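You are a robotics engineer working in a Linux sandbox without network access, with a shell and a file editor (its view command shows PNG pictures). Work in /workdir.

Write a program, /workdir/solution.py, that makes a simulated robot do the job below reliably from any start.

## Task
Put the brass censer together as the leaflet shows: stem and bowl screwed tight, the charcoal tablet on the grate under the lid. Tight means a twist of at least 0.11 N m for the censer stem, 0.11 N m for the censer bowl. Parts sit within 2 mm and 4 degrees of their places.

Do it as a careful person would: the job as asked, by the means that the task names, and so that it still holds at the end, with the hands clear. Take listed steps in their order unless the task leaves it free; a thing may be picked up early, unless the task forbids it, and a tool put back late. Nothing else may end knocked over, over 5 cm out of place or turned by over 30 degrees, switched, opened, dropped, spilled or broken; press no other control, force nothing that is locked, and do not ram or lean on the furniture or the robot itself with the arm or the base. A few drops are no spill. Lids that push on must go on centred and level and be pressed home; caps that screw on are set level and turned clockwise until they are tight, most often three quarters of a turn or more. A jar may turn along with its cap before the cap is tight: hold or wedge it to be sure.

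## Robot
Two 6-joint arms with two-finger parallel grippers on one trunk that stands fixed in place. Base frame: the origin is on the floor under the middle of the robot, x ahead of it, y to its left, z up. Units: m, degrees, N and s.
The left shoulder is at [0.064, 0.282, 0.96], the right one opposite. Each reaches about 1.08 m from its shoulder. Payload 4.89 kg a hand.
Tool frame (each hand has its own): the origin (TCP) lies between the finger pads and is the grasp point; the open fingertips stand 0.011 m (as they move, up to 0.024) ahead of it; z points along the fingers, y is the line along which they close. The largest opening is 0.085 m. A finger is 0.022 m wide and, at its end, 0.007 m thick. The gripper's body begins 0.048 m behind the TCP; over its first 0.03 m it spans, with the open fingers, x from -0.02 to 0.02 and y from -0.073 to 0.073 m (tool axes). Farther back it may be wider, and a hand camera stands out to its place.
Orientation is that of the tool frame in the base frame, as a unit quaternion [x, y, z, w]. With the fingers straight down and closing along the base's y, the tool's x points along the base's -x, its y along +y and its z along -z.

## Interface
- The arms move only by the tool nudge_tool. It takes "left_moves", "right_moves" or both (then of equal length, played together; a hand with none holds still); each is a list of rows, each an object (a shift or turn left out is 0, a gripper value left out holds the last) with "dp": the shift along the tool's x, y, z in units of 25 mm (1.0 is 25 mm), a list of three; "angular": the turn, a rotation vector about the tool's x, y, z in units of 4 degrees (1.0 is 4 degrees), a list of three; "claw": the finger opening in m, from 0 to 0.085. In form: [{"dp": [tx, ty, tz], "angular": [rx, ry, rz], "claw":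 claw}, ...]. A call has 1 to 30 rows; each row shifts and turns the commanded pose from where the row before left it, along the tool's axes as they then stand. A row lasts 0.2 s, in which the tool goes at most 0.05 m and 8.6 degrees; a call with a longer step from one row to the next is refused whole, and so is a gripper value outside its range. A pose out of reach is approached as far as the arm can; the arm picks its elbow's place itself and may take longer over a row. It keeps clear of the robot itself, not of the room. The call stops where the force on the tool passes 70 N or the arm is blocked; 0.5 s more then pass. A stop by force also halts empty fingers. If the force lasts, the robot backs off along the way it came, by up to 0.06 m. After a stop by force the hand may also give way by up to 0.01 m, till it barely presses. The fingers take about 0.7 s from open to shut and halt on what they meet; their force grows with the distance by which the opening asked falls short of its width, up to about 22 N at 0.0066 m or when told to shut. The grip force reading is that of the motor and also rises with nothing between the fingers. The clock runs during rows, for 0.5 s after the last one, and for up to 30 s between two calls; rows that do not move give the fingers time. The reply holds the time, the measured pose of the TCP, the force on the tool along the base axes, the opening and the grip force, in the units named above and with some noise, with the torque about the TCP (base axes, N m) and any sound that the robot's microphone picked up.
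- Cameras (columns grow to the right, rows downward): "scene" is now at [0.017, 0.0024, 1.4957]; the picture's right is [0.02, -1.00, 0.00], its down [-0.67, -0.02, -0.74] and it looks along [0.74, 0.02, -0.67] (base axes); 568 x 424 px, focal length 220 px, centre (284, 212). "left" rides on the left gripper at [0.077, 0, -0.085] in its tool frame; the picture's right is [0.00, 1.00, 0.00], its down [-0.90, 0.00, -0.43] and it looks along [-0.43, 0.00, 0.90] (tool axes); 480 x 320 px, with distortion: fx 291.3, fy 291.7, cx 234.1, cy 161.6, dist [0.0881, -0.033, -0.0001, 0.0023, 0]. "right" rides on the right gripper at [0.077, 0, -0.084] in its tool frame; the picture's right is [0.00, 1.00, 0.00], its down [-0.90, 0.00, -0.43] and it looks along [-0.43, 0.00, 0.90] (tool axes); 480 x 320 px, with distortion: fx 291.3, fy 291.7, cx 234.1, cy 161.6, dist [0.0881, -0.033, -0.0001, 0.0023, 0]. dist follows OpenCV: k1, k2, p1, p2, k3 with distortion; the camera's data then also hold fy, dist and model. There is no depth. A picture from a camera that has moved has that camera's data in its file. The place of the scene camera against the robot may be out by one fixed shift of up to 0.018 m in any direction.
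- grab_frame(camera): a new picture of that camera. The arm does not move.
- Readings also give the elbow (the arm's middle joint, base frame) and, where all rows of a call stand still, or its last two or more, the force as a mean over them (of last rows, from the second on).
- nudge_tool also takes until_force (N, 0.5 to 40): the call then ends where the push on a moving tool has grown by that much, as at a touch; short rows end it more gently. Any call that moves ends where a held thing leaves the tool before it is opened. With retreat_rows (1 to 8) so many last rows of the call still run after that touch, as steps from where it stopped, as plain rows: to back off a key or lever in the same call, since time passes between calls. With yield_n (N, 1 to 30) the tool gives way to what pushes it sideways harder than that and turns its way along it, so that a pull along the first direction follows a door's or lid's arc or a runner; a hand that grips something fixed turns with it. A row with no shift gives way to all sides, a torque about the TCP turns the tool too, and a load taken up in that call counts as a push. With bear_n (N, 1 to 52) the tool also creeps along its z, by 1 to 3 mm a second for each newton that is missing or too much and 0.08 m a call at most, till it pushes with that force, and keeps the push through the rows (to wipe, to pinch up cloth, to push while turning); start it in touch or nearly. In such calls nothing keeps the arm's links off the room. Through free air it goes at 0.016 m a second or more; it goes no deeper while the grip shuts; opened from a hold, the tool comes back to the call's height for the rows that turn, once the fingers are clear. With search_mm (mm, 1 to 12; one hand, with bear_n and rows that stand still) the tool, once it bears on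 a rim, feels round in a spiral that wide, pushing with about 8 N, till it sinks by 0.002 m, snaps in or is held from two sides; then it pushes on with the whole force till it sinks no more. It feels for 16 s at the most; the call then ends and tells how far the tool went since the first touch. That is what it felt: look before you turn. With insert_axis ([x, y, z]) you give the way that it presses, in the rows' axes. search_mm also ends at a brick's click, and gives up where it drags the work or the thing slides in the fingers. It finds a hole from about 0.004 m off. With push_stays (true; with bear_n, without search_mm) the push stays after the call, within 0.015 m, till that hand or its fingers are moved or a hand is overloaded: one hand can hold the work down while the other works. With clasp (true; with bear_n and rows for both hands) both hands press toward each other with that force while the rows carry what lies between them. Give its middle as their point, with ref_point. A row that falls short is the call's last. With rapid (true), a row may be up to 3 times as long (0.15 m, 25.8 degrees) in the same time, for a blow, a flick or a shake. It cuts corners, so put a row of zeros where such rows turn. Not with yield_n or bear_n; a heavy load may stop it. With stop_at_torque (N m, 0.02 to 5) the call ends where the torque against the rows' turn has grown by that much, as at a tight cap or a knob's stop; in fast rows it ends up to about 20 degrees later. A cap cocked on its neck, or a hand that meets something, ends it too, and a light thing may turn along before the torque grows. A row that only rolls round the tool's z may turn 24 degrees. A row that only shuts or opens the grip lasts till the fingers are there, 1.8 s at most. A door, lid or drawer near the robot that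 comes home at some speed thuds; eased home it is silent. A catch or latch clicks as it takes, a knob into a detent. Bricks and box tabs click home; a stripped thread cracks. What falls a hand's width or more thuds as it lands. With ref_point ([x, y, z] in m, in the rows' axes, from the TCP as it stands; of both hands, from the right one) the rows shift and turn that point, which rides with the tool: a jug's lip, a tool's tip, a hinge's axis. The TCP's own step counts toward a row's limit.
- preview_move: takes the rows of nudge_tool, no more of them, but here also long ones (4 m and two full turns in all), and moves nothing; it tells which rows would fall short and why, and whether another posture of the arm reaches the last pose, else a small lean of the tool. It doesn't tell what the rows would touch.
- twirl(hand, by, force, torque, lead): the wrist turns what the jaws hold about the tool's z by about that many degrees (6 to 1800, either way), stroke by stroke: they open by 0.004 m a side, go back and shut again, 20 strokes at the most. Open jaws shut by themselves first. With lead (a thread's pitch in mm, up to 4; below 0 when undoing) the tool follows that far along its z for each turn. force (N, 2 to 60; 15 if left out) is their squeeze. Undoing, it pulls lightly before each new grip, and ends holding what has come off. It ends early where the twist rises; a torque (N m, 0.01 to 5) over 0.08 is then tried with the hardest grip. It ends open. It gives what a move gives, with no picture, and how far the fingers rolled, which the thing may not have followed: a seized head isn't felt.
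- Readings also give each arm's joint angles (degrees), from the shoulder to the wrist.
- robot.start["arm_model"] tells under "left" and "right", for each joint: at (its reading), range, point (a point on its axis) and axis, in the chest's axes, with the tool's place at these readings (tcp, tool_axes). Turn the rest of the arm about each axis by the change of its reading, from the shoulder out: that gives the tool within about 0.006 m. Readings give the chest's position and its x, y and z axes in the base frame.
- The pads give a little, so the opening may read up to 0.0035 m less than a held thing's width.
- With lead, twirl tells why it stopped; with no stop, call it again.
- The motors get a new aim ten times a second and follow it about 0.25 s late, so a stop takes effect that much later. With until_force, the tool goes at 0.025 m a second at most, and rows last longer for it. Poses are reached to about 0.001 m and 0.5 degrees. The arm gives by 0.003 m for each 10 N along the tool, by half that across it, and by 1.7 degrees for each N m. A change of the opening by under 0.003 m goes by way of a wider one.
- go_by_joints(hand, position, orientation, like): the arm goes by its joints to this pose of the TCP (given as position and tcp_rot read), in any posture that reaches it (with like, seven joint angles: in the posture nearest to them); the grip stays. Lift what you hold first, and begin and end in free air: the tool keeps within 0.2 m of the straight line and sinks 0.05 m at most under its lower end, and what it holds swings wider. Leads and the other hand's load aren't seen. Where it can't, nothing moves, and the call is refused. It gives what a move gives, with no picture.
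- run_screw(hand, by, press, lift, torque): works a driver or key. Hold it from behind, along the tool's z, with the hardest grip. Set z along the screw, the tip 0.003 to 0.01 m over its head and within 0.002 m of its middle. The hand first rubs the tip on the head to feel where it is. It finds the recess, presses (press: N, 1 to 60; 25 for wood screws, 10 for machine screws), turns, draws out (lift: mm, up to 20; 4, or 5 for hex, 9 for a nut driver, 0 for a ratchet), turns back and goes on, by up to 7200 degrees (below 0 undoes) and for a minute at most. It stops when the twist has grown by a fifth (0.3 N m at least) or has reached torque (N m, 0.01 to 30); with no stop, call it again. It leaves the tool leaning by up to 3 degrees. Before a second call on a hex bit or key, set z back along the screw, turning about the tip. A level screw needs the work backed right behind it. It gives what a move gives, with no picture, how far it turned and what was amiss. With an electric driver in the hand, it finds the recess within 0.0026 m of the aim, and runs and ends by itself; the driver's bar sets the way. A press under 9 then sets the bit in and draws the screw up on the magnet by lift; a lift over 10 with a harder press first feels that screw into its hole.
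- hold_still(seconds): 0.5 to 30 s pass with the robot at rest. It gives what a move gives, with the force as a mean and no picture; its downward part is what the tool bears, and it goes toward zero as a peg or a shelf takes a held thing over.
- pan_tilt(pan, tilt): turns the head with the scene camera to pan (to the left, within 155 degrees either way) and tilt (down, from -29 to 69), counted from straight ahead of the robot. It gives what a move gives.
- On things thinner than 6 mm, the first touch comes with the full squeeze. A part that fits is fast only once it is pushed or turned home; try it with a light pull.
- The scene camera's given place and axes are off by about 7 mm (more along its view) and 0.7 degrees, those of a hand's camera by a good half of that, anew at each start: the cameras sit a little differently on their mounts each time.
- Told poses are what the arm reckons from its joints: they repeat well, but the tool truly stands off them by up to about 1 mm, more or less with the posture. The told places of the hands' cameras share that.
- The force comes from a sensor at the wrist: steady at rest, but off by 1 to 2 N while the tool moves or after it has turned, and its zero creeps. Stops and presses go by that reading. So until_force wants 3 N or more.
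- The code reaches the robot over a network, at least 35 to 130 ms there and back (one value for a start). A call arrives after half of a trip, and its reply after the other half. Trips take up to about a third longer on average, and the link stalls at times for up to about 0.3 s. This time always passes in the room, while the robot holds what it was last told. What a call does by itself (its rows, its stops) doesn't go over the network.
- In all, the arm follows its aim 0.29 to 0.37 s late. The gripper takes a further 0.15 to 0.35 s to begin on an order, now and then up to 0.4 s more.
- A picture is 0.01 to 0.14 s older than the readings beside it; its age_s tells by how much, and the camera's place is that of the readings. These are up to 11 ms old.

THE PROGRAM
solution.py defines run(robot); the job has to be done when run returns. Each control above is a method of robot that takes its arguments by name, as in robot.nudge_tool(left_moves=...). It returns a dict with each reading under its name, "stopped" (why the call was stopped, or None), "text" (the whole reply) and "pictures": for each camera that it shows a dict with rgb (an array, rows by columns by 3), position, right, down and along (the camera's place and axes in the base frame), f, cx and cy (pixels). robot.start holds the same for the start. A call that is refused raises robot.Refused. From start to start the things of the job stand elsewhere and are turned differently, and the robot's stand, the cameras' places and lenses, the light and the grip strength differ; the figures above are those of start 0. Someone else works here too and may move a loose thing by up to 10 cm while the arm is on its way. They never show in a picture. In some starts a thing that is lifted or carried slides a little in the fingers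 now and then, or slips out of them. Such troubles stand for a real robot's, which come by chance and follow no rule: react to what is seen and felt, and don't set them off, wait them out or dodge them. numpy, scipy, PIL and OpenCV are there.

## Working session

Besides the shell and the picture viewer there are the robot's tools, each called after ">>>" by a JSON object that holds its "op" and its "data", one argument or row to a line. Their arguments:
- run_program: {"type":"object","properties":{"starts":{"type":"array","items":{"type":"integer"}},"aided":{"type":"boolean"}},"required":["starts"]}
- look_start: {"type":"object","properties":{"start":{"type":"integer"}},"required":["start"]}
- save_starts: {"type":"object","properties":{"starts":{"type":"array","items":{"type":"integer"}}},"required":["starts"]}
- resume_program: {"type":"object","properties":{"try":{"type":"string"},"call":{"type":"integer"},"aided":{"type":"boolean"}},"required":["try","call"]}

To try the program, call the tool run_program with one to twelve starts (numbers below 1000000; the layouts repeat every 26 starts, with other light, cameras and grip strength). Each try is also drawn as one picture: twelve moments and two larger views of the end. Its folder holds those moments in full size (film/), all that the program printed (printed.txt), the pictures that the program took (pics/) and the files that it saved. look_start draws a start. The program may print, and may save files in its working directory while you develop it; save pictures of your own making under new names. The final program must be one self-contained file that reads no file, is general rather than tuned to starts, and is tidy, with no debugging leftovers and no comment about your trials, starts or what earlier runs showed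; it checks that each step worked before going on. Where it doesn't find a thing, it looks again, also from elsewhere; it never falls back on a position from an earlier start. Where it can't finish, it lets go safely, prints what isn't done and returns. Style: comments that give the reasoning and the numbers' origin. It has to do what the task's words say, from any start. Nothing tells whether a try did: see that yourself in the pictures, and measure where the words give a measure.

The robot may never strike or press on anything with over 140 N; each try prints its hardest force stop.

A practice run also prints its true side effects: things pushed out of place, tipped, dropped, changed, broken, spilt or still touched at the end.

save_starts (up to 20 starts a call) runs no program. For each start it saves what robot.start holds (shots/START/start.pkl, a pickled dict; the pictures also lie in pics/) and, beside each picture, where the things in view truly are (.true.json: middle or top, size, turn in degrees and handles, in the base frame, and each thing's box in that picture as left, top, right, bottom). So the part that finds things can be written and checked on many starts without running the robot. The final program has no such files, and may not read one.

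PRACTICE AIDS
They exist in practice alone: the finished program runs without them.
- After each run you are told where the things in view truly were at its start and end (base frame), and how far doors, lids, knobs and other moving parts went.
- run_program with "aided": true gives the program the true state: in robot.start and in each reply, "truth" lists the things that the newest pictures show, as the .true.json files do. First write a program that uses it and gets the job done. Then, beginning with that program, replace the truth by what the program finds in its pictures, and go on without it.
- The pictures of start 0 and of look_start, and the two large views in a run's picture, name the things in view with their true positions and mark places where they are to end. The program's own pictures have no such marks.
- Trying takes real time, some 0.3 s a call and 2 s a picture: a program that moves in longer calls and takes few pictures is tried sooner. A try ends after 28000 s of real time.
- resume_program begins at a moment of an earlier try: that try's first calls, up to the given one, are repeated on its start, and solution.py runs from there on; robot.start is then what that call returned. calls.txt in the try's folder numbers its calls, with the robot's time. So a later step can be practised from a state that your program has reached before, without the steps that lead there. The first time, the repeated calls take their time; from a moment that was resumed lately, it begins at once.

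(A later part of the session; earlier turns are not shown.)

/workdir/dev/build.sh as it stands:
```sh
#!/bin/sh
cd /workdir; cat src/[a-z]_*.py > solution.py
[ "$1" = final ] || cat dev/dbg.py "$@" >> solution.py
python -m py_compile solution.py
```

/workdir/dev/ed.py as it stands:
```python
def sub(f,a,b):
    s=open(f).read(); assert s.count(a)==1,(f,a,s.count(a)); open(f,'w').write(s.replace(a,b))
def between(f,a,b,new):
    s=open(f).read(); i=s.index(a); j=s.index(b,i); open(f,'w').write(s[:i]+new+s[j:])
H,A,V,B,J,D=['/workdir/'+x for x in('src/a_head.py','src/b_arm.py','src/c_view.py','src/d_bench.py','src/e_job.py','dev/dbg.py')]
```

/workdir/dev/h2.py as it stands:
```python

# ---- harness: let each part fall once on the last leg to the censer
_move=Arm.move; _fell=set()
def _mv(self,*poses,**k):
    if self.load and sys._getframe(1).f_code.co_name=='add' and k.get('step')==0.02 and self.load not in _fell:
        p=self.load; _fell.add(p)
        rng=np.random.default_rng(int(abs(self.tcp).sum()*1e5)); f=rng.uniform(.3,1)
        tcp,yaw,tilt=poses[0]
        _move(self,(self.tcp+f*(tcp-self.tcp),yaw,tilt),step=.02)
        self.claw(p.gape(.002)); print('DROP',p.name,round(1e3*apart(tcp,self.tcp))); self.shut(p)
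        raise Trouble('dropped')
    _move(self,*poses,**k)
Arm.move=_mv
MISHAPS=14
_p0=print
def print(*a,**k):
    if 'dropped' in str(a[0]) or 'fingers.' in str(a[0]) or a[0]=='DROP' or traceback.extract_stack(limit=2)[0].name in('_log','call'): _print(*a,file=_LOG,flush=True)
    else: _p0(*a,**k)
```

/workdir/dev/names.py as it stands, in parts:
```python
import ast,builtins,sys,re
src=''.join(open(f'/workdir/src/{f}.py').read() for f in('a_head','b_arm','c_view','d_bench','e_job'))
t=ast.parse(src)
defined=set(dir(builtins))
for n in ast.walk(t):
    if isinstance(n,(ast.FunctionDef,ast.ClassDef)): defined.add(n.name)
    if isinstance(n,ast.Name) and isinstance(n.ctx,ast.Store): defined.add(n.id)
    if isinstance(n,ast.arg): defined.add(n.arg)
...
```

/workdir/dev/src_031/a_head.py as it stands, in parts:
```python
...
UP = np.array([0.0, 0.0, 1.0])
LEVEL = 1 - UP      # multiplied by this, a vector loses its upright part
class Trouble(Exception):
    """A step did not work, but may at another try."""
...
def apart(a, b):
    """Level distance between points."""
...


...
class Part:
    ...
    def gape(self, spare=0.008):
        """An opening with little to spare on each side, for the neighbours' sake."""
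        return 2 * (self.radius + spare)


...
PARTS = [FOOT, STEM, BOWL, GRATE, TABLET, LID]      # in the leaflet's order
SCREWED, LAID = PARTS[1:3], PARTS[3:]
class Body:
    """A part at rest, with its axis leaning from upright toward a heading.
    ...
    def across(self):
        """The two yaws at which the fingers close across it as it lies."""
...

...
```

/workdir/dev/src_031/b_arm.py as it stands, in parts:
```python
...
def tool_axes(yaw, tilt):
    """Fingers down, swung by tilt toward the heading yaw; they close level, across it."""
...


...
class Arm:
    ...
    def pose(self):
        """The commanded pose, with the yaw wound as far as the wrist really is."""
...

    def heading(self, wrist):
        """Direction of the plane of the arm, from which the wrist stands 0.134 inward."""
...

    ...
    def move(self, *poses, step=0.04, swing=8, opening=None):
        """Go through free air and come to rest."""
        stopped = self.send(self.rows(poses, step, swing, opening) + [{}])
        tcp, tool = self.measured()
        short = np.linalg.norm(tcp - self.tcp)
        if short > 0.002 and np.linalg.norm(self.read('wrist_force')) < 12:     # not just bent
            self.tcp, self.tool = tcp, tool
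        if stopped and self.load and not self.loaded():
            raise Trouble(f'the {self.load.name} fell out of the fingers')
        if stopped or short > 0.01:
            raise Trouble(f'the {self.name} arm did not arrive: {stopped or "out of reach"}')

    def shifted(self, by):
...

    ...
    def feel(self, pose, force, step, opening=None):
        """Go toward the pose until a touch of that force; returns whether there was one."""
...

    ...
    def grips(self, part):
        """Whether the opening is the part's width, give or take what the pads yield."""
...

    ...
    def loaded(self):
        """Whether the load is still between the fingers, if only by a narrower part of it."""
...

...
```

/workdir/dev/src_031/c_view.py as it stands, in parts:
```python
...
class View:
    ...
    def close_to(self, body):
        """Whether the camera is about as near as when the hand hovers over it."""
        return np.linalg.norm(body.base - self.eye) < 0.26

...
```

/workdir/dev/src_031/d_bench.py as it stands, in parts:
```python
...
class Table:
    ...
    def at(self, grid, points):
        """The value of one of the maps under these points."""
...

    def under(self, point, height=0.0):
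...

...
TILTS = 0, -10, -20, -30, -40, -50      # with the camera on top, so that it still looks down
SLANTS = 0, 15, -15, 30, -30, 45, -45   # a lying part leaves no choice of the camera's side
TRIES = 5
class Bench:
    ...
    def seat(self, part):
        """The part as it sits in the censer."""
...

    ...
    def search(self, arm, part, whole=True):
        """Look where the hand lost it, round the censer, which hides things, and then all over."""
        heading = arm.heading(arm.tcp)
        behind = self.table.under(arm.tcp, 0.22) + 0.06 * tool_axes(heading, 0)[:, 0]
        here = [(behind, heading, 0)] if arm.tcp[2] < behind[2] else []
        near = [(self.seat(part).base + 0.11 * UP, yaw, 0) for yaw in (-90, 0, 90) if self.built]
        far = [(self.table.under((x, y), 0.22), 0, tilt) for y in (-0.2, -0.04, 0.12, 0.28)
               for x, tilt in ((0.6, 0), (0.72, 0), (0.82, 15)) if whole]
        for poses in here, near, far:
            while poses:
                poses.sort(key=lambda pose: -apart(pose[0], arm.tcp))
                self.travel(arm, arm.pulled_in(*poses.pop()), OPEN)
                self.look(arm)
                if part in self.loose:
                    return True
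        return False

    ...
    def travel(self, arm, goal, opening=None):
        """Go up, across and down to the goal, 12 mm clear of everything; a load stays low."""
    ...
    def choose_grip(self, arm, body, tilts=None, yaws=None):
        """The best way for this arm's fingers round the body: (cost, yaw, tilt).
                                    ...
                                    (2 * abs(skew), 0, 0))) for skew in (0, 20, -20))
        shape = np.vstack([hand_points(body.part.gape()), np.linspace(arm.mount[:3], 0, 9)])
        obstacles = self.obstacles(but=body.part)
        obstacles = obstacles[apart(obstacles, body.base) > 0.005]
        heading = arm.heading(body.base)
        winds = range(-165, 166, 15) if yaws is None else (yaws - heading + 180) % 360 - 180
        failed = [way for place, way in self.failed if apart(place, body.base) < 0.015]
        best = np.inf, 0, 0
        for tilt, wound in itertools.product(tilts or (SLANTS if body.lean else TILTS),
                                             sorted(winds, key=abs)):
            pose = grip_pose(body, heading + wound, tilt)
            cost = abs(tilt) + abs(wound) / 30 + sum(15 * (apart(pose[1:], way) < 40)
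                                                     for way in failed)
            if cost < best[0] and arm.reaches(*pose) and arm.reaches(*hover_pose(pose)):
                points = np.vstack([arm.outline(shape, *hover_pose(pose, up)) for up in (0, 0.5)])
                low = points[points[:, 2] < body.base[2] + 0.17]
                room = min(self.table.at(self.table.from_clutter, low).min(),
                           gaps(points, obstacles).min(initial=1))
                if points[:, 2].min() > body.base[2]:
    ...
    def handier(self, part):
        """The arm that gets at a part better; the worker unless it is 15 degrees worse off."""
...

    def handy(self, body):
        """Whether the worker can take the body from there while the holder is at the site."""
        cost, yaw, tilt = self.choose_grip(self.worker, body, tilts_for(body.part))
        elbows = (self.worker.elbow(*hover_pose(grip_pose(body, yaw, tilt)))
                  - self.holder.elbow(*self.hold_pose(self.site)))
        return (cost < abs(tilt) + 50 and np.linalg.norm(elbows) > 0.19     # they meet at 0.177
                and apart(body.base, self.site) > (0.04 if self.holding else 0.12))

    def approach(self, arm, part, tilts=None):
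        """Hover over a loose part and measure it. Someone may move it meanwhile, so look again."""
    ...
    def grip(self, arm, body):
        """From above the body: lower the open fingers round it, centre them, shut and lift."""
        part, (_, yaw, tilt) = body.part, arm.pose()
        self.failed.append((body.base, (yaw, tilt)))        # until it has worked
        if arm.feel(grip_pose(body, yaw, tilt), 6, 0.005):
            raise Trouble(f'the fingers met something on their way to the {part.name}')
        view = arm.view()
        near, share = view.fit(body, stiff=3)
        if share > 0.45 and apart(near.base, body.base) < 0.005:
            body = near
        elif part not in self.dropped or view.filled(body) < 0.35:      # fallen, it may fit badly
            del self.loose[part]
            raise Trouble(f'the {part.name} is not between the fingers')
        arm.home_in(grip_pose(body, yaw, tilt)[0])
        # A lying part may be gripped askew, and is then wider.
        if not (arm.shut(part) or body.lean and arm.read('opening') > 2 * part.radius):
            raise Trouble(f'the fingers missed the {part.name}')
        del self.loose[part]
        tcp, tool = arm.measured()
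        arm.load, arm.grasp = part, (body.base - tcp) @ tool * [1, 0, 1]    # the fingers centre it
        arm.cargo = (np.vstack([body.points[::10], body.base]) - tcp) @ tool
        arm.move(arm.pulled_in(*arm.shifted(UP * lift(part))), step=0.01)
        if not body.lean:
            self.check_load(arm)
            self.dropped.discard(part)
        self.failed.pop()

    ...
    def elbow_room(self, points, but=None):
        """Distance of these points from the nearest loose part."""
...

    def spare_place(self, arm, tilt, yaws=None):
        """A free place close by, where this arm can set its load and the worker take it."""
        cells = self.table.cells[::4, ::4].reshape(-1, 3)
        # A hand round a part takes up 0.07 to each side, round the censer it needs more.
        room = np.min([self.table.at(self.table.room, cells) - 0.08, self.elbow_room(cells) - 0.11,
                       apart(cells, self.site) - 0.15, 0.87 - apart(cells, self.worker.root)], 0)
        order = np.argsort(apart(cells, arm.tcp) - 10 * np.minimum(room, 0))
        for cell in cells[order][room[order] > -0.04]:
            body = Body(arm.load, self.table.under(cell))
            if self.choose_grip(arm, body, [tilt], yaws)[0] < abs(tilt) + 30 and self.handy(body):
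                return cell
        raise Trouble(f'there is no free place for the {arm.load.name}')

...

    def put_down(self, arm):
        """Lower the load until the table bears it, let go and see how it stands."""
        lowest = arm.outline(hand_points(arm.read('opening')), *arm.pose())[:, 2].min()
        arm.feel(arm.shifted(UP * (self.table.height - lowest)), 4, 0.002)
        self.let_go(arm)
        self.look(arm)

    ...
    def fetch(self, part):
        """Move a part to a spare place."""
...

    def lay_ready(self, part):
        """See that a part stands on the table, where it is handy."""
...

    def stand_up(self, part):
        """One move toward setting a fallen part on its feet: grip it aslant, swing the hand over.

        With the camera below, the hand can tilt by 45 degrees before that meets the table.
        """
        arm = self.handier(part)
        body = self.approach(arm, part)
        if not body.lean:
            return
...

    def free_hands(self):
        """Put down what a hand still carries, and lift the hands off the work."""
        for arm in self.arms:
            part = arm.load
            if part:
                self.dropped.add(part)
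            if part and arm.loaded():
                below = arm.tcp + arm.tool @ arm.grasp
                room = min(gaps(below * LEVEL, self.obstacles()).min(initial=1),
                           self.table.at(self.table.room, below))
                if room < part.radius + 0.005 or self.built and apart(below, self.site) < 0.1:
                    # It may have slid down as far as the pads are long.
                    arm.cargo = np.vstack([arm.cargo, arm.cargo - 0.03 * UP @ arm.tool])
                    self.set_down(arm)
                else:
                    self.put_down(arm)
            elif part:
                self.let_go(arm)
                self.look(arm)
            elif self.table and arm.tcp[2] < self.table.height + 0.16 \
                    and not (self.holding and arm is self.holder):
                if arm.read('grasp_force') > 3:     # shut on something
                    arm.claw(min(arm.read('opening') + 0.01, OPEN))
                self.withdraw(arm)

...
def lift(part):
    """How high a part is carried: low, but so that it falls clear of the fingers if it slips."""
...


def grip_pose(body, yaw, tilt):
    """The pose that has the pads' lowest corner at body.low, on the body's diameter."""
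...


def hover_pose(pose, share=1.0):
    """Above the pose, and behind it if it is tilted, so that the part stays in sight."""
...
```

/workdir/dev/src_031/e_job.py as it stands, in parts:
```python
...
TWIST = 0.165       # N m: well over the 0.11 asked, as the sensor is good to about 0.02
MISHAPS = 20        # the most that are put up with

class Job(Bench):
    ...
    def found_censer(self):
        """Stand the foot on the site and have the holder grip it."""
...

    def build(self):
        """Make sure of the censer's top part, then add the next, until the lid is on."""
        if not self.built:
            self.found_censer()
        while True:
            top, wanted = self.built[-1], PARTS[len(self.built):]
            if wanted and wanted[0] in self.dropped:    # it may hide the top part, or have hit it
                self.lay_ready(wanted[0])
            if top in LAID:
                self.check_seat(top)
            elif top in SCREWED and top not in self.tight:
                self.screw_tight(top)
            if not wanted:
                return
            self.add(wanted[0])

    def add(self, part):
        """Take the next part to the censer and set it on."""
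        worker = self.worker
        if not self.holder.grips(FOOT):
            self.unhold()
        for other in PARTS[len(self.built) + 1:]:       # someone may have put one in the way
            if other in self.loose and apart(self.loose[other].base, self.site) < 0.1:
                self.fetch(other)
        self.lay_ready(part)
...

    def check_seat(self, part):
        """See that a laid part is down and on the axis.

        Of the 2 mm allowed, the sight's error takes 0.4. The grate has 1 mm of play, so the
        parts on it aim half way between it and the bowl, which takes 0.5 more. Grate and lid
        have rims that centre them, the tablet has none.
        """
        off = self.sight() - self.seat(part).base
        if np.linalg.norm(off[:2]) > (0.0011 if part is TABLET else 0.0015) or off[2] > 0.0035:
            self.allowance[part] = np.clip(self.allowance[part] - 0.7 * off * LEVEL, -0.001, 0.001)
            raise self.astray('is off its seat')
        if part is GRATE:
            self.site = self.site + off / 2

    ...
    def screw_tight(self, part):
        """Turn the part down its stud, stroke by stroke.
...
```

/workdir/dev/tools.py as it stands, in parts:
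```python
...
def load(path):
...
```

View /workdir/pics/m.png

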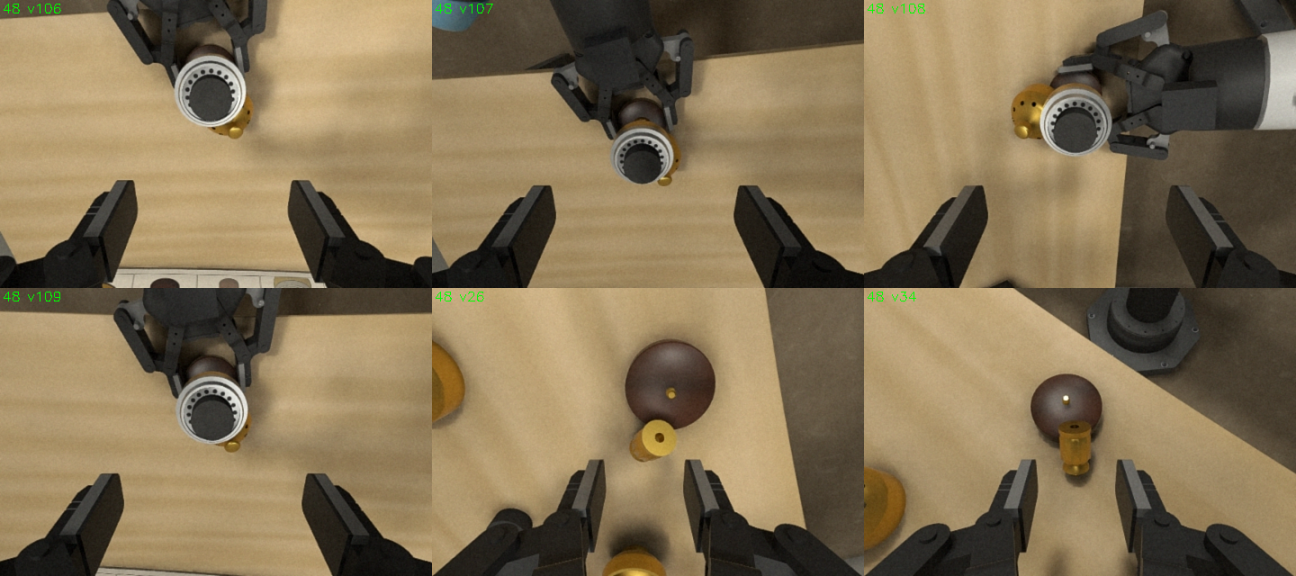

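```bash
cd /workdir/dev; cat > /tmp/e.py <<'E'
import sys; sys.path.insert(0,'/workdir/dev')
from ed import *
sub(V,"""        \"\"\"Whether the camera is about as near as when the hand hovers over it.\"\"\"
        return np.linalg.norm(body.base - self.eye) < 0.26""","""        \"\"\"Whether the camera is nearer than it ever is when it looks over the whole table.\"\"\"
        return np.linalg.norm(body.base - self.eye) < 0.3""")
sub(B,"""        near = [(self.seat(part).base + 0.11 * UP, yaw, 0) for yaw in (-90, 0, 90) if self.built]
""","""        near = [(self.seat(part).base + [x, y, 0.1], yaw, 0) for x, y, yaw in
                ((0, 0, 0), (0.06, 0.04, 90), (0.06, -0.04, -90), (0, 0, 90), (0, 0, -90))
                if self.built]
""")
sub(B,"""        for tilt, wound in itertools.product(tilts or (SLANTS if body.lean else TILTS),
                                             sorted(winds, key=abs)):
""","""        tilts = tilts or (SLANTS if body.part in self.dropped else TILTS)
        for tilt, wound in itertools.product(tilts, sorted(winds, key=abs)):
""")
sub(B,"SLANTS = 0, 15, -15, 30, -30, 45, -45   # a lying part leaves no choice of the camera's side","SLANTS = (*TILTS, 15, 30, 45)           # a fallen part may leave no choice of the camera's side")
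sub(B,"""        return (cost < abs(tilt) + 50 and np.linalg.norm(elbows) > 0.19     # they meet at 0.177
                and apart(body.base, self.site) > (0.04 if self.holding else 0.12))
""","""        # The elbows meet at 0.177. Within 0.065 of the site a part may lean on the foot, and
        # the holder needs 0.12 to come in.
        return (cost < abs(tilt) + 50 and np.linalg.norm(elbows) > 0.19
                and apart(body.base, self.site) > (0.065 if self.holding else 0.12))
""")
sub(B,"""        if arm.feel(grip_pose(body, yaw, tilt), 6, 0.005):
            raise Trouble(f'the fingers met something on their way to the {part.name}')
""","""        if arm.feel(grip_pose(body, yaw, tilt), 6, 0.005):
            # They may have met the foot, 0.015 high, and a fallen part may well lean on that.
            if part not in self.dropped or arm.tcp[2] > grip_pose(body, yaw, tilt)[0][2] + 0.015:
                raise Trouble(f'the fingers met something on their way to the {part.name}')
            arm.move(arm.shifted(0.003 * UP))
""")
between(B,"    def spare_place(","    def put_down(",'''    def spare_place(self, arm, tilt, yaws, suits):
        """A free place close by, where this arm can set its load and the worker take it."""
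        cells = self.table.cells[::4, ::4].reshape(-1, 3)
        # A hand round a part takes up 0.07 to each side, round the censer it needs more.
        room = np.min([self.table.at(self.table.room, cells) - 0.08, self.elbow_room(cells) - 0.11,
                       apart(cells, self.site) - 0.15, 0.87 - apart(cells, self.worker.root)], 0)
        order = np.argsort(apart(cells, arm.tcp) - 10 * np.minimum(room, 0))
        for cell in cells[order][room[order] > -0.04]:
            body = Body(arm.load, self.table.under(cell))
            cost, yaw, _ = self.choose_grip(arm, body, [tilt], yaws)
            if cost < abs(tilt) + 30 and (suits(body.base, yaw) if suits else self.handy(body)):
                return body.base
        raise Trouble(f'there is no free place for the {arm.load.name}')

    def set_down(self, arm, place=None, swing=0, yaws=None, suits=None):
        """Carry the load to a place on the table, swinging it by so much, and put it down."""
        tilt = arm.pose()[2] + swing
        place = self.spare_place(arm, tilt, yaws, suits) if place is None else place
        cost, yaw, _ = self.choose_grip(arm, Body(arm.load, place), [tilt], yaws)
        if cost == np.inf:
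            raise Trouble(f'the place for the {arm.load.name} is out of reach')
        tool = tool_axes(yaw, tilt)
        up = lift(arm.load) - (arm.cargo @ tool.T)[:, 2].min()
        self.travel(arm, (self.table.under(place - tool @ arm.grasp, up), yaw, tilt))
        self.put_down(arm)

''')
between(B,"    def stand_up(","    def free_hands(",'''    def righting_grip(self, arm, body):
        """A grip aslant, from which the hand can swing a lying body back on its feet, or None.

        With the camera below, the hand can tilt by 45 degrees before that meets the table.
        """
        swing = body.part.leans[body.lean]
        tilts = min(swing / 2, 45) - np.array([0, swing])
        sides = [None, None] if body.lean == 180 else body.across()[:, None]
        cost, yaw, tilt = min(self.choose_grip(arm, body, [tilt], yaws)
                              for tilt, yaws in zip(tilts, sides))
        return (cost, yaw, tilt) if cost < abs(tilt) + 50 else None

    def stand_up(self, part):
        """One move toward setting a fallen part on its feet."""
        arm = self.handier(part)
        body = self.approach(arm, part)
        if not body.lean:
            return
        righting = self.righting_grip(arm, body)
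        cost, yaw, tilt = righting or self.choose_grip(arm, body)
        others = [other for other in self.loose.values() if other.part is not part]
        neighbour = min(others, key=lambda other: apart(other.base, body.base), default=None)
        if cost > abs(tilt) + 60 and neighbour and apart(neighbour.base, body.base) < 0.1:
            self.fetch(neighbour.part)
            return
        if cost == np.inf:
            raise Trouble(f'the {part.name} lies out of reach')
        self.travel(arm, hover_pose(grip_pose(body, yaw, tilt)), part.gape())
        self.grip(arm, body)
        if righting:
            self.set_down(arm, swing=-part.leans[body.lean] * np.sign(tilt))
        elif abs(tilt) > 15:        # first bring it within easy reach
            self.set_down(arm)
        else:       # lay it in the open with its top toward the arm, where the hand can tilt
            spin = arm.heading(arm.tcp) + 180 - body.heading + np.array([-30, 30])
            self.set_down(arm, yaws=yaw + spin, suits=lambda base, to: self.righting_grip(
                arm, Body(part, base, body.lean, body.heading + to - yaw)))

''')
between(J,"    def build(","    def add(",'''    def build(self):
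        """Make sure of what stands so far, then add the other parts."""
        if not self.built:
            self.found_censer()
        wanted = PARTS[len(self.built):]
        if wanted and wanted[0] in self.dropped:    # it may hide the top part, or have hit it
            self.lay_ready(wanted[0])
        self.secure(self.built[-1], fresh=False)
        for part in wanted:
            self.add(part)
            self.secure(part, fresh=True)

    def secure(self, part, fresh):
        if part in LAID:
            self.check_seat(part, fresh)
        elif part in SCREWED and part not in self.tight:
            self.screw_tight(part)

''')
sub(J,"def check_seat(self, part):","def check_seat(self, part, fresh):")
sub(J,"""            self.allowance[part] = np.clip(self.allowance[part] - 0.7 * off * LEVEL, -0.001, 0.001)
""","""            if fresh:
                self.allowance[part] = LEVEL * np.clip(self.allowance[part] - off / 2, -1e-3, 1e-3)
""")
sub(A,"""        if stopped and self.load and not self.loaded():
            raise Trouble(f'the {self.load.name} fell out of the fingers')
""","""        if stopped and self.load and not self.grips(self.load):
            raise Trouble(f'the {self.load.name} slipped from the grip')
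""")
sub(J,"MISHAPS = 20 ","MISHAPS = 30 ")
E
python /tmp/e.py; python names.py; cd ..; sed -i 's/MISHAPS=14/MISHAPS=20/' dev/h2.py; sed -i "s/'fingers.' in str(a\[0\])/'slipped' in str(a[0])/" dev/h2.py; sh dev/build.sh dev/h2.py
```

```text
undefined set()
attr? set()
unused ['run']
long []
```

>>> {"op": "run_program", "data": {
  "starts": [48,53,56,58,59,61,64,70],
  "aided": true
}}

```text
start 48: the program ran to its end; ended at 1238 s after 592 calls; force stops 0; side effects: none; picture: runs/033_start48/film.png
truly, at the start (base frame, m): censer foot middle [0.797, 0.16, 0.752], turned -24.0 degrees; censer grate middle [0.863, 0.004, 0.75], turned -62.0 degrees; charcoal tablet middle [0.909, 0.3, 0.747], turned -67.0 degrees; pierced lid middle [0.894, 0.164, 0.767], turned -122.0 degrees; censer stem middle [0.759, 0.02, 0.761], turned -27.0 degrees; censer bowl middle [0.954, 0.03, 0.758], turned 86.0 degrees; long tape strip middle [0.805, 0.655, 0.827], its own corners [[0.806, 0.671, 0.845], [0.79, 0.662, 0.845], [0.803, 0.64, 0.809], [0.819, 0.649, 0.809]], 69% lying open
truly, at the end (base frame, m): censer foot middle [0.736, 0.231, 0.752], turned -17.0 degrees; censer grate middle [0.737, 0.231, 0.833], turned -46.0 degrees; charcoal tablet middle [0.737, 0.23, 0.848], turned 34.0 degrees; pierced lid middle [0.738, 0.231, 0.865], turned -97.0 degrees; censer stem middle [0.736, 0.231, 0.779], turned 73.0 degrees; censer bowl middle [0.736, 0.231, 0.811], turned -115.0 degrees
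Trying again: the tablet is off its seat.
The censer is together.

start 53: the program ran to its end; ended at 1322 s after 625 calls; force stops 0; side effects: none; picture: runs/033_start53/film.png
truly, at the start (base frame, m): censer foot middle [0.806, 0.158, 0.752], turned -50.0 degrees; censer grate middle [0.773, 0.015, 0.75], turned -82.0 degrees; charcoal tablet middle [0.959, 0.036, 0.747], turned 53.0 degrees; pierced lid middle [0.852, -0.138, 0.767], turned -26.0 degrees; censer stem middle [0.817, 0.245, 0.761], turned -61.0 degrees; censer bowl middle [0.871, 0.032, 0.758], turned -120.0 degrees; long tape strip middle [0.855, 0.555, 0.827], its own corners [[0.856, 0.571, 0.845], [0.84, 0.562, 0.845], [0.853, 0.54, 0.809], [0.869, 0.549, 0.809]], 69% lying open; tape holder middle [0.886, 0.501, 0.791], turned -150.0 degrees
truly, at the end (base frame, m): censer foot middle [0.779, 0.139, 0.752], turned -53.0 degrees; censer grate middle [0.779, 0.139, 0.833], turned -26.0 degrees; charcoal tablet middle [0.78, 0.139, 0.848], turned -121.0 degrees; pierced lid middle [0.779, 0.139, 0.865], turned -62.0 degrees; censer bowl middle [0.779, 0.139, 0.811], turned -176.0 degrees
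Trying again: the tablet is off its seat.
The censer is together.

start 56: the program ran to its end; ended at 1624 s after 768 calls; force stops 0; side effects: none; picture: runs/033_start56/film.png
truly, at the start (base frame, m): censer foot middle [0.79, 0.104, 0.752], turned 28.0 degrees; censer grate middle [0.714, -0.007, 0.75], turned 145.0 degrees; charcoal tablet middle [0.713, -0.128, 0.747], turned 116.0 degrees; pierced lid middle [0.816, -0.09, 0.767], turned -158.0 degrees; censer stem middle [0.777, -0.186, 0.761], turned -37.0 degrees; censer bowl middle [0.693, 0.088, 0.758], turned -116.0 degrees; long tape strip middle [0.755, 0.505, 0.827], its own corners [[0.756, 0.521, 0.845], [0.74, 0.512, 0.845], [0.753, 0.49, 0.809], [0.769, 0.499, 0.809]], 69% lying open; tape holder middle [0.786, 0.451, 0.791], turned -150.0 degrees
truly, at the end (base frame, m): censer foot middle [0.677, 0.185, 0.752], turned 33.0 degrees; pierced lid middle [0.676, 0.185, 0.865], turned 167.0 degrees; censer stem middle [0.677, 0.185, 0.779], turned 136.0 degrees; censer bowl middle [0.677, 0.185, 0.811], turned -62.0 degrees; tape holder middle [0.786, 0.451, 0.791], turned -150.0 degrees
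Trying again: the fingers missed the lid.
Trying again: the fingers met something on their way to the lid.
Trying again: the tablet is off its seat.
Trying again: the grate is off its seat.
The censer is together.

start 58: the program ran to its end; ended at 1230 s after 448 calls; force stops 0; side effects: none; picture: runs/033_start58/film.png
truly, at the start (base frame, m): censer foot middle [0.881, 0.101, 0.752], turned 25.0 degrees; censer grate middle [0.708, 0.134, 0.75], turned 87.0 degrees; charcoal tablet middle [0.918, 0.18, 0.747], turned -98.0 degrees; pierced lid middle [0.7, -0.041, 0.767], turned -161.0 degrees; censer stem middle [0.803, 0.068, 0.761], turned 177.0 degrees; censer bowl middle [0.763, 0.279, 0.758], turned 5.0 degrees
truly, at the end (base frame, m): censer foot middle [0.68, 0.081, 0.752], turned -156.0 degrees; censer grate middle [0.799, 0.181, 0.75], turned 92.0 degrees; charcoal tablet middle [0.918, 0.18, 0.747], turned -98.0 degrees; pierced lid middle [0.781, -0.04, 0.767], turned -158.0 degrees; censer stem middle [0.68, 0.081, 0.783], turned 94.0 degrees; censer bowl middle [0.763, 0.279, 0.758], turned 5.0 degrees
Trying again: the left arm did not arrive: stopped in row 6 (right hand): the held thing left the tool; the commanded pose is now the measured one.
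Trying again: the fingers met something on their way to the stem.
Trying again: the foot is not to be seen on the censer.
Trying again: the foot is not where it was seen.
Trying again: the foot is not where it was seen.
Trying again: the foot is not where it was seen.
Trying again: the foot is not to be seen on the censer.
Trying again: the foot is not to be seen on the censer.
Trying again: the foot is not to be seen on the censer.
Trying again: the foot is not to be seen on the censer.
Trying again: the foot is not to be seen on the censer.
Trying again: the foot is not to be seen on the censer.
Trying again: the foot is not to be seen on the censer.
Trying again: the foot is not to be seen on the censer.
Trying again: the foot is not to be seen on the censer.
Trying again: the foot is not to be seen on the censer.
Trying again: the foot is not to be seen on the censer.
Trying again: the foot is not to be seen on the censer.
Stopped: too many mishaps.
Not done: foot, stem, bowl, grate, tablet, lid.

start 59: the program ran to its end; ended at 1251 s after 571 calls; force stops 0; side effects: none; picture: runs/033_start59/film.png
truly, at the start (base frame, m): censer foot middle [0.795, 0.232, 0.752], turned -162.0 degrees; censer grate middle [0.956, 0.007, 0.75], turned -107.0 degrees; charcoal tablet middle [0.86, -0.18, 0.747], turned 85.0 degrees; pierced lid middle [0.848, -0.078, 0.767], turned 156.0 degrees; censer stem middle [0.776, -0.005, 0.761], turned -130.0 degrees; censer bowl middle [1.028, -0.14, 0.758], turned -174.0 degrees; tape holder middle [0.836, 0.451, 0.791], turned -150.0 degrees
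truly, at the end (base frame, m): censer foot middle [0.736, -0.14, 0.752], turned -180.0 degrees; censer grate middle [0.736, -0.14, 0.833], turned 104.0 degrees; charcoal tablet middle [0.735, -0.14, 0.848], turned 68.0 degrees; pierced lid middle [0.736, -0.14, 0.865], turned -179.0 degrees; censer stem middle [0.736, -0.14, 0.779], turned -26.0 degrees; censer bowl middle [0.736, -0.14, 0.811], turned -64.0 degrees
Trying again: the foot is not to be seen on the censer.
The censer is together.

start 61: the program ran to its end; ended at 1507 s after 733 calls; force stops 0; side effects: none; picture: runs/033_start61/film.png
truly, at the start (base frame, m): censer foot middle [0.745, -0.016, 0.752], turned -97.0 degrees; censer grate middle [0.748, -0.106, 0.75], turned -124.0 degrees; charcoal tablet middle [0.956, -0.146, 0.747], turned 156.0 degrees; pierced lid middle [0.889, 0.072, 0.767], turned -70.0 degrees; censer stem middle [0.726, 0.089, 0.761], turned -131.0 degrees; censer bowl middle [0.798, 0.198, 0.758], turned 179.0 degrees; long tape strip middle [0.755, 0.555, 0.827], its own corners [[0.756, 0.571, 0.845], [0.74, 0.562, 0.845], [0.753, 0.54, 0.809], [0.769, 0.549, 0.809]], 69% lying open; tape holder middle [0.786, 0.501, 0.791], turned -150.0 degrees
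truly, at the end (base frame, m): censer foot middle [0.683, 0.244, 0.752], turned -70.0 degrees; censer grate middle [0.682, 0.243, 0.833], turned -152.0 degrees; charcoal tablet middle [0.683, 0.244, 0.848], turned 143.0 degrees; pierced lid middle [0.683, 0.244, 0.865], turned 172.0 degrees; censer stem middle [0.683, 0.244, 0.779], turned -30.0 degrees; censer bowl middle [0.683, 0.244, 0.811], turned 8.0 degrees; long tape strip middle [0.755, 0.555, 0.827], its own corners [[0.756, 0.571, 0.845], [0.74, 0.562, 0.845], [0.753, 0.54, 0.809], [0.769, 0.549, 0.809]], 69% lying open; tape holder middle [0.786, 0.501, 0.791], turned -150.0 degrees
Trying again: the grate is off its seat.
Trying again: the tablet is off its seat.
Trying again: the tablet is off its seat.
Trying again: the tablet is off its seat.
The censer is together.

start 64: the program ran to its end; ended at 1055 s after 503 calls; force stops 0; side effects: none; picture: runs/033_start64/film.png
truly, at the start (base frame, m): censer foot middle [0.702, 0.266, 0.752], turned 142.0 degrees; censer grate middle [0.782, 0.049, 0.75], turned -1.0 degrees; charcoal tablet middle [0.9, 0.155, 0.747], turned -89.0 degrees; pierced lid middle [0.695, -0.028, 0.767], turned 41.0 degrees; censer stem middle [0.806, 0.145, 0.761], turned 50.0 degrees; censer bowl middle [0.89, 0.055, 0.758], turned 161.0 degrees; tape holder middle [0.786, 0.551, 0.791], turned -150.0 degrees
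truly, at the end (base frame, m): censer foot middle [0.681, 0.248, 0.752], turned 140.0 degrees; censer grate middle [0.681, 0.248, 0.833], turned 111.0 degrees; charcoal tablet middle [0.68, 0.248, 0.848], turned -127.0 degrees; pierced lid middle [0.68, 0.248, 0.865], turned -163.0 degrees; censer stem middle [0.681, 0.248, 0.779], turned -99.0 degrees; censer bowl middle [0.681, 0.248, 0.811], turned -140.0 degrees; tape holder middle [0.786, 0.551, 0.791], turned -150.0 degrees
The censer is together.

start 70: the program ran to its end; ended at 1339 s after 623 calls; force stops 0; side effects: none; picture: runs/033_start70/film.png
truly, at the start (base frame, m): censer foot middle [0.885, 0.246, 0.752], turned -40.0 degrees; censer grate middle [0.732, -0.005, 0.75], turned 78.0 degrees; charcoal tablet middle [0.798, 0.206, 0.747], turned 37.0 degrees; pierced lid middle [0.968, 0.024, 0.767], turned 178.0 degrees; censer stem middle [0.712, 0.225, 0.761], turned 0.0 degrees; censer bowl middle [0.823, 0.048, 0.758], turned -151.0 degrees; long tape strip middle [0.805, 0.605, 0.827], its own corners [[0.806, 0.621, 0.845], [0.79, 0.612, 0.845], [0.803, 0.59, 0.809], [0.819, 0.599, 0.809]], 69% lying open; tape holder middle [0.836, 0.551, 0.791], turned -150.0 degrees
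truly, at the end (base frame, m): censer foot middle [0.747, 0.088, 0.752], turned -52.0 degrees; censer grate middle [0.759, 0.24, 0.75], turned 84.0 degrees; charcoal tablet middle [0.799, -0.041, 0.747], turned 180.0 degrees; pierced lid middle [0.853, 0.167, 0.767], turned 148.0 degrees; censer stem middle [0.747, 0.088, 0.779], turned 68.0 degrees; censer bowl middle [0.747, 0.088, 0.811], turned -135.0 degrees
Trying again: the tablet is not to be seen on the censer.
Trying again: the grate is not to be seen on the censer.
Trying again: the bowl is not to be seen on the censer.
Trying again: the bowl is not to be seen on the censer.
Trying again: the bowl is not to be seen on the censer.
Trying again: the bowl is not to be seen on the censer.
Trying again: the bowl is not to be seen on the censer.
Trying again: the bowl is not to be seen on the censer.
Trying again: the bowl is not to be seen on the censer.
Trying again: the bowl is not to be seen on the censer.
Trying again: the bowl is not to be seen on the censer.
Trying again: the bowl is not to be seen on the censer.
Trying again: the bowl is not to be seen on the censer.
Trying again: the bowl is not to be seen on the censer.
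Trying again: the bowl is not to be seen on the censer.
Stopped: too many mishaps.
Not done: grate, tablet, lid.
```

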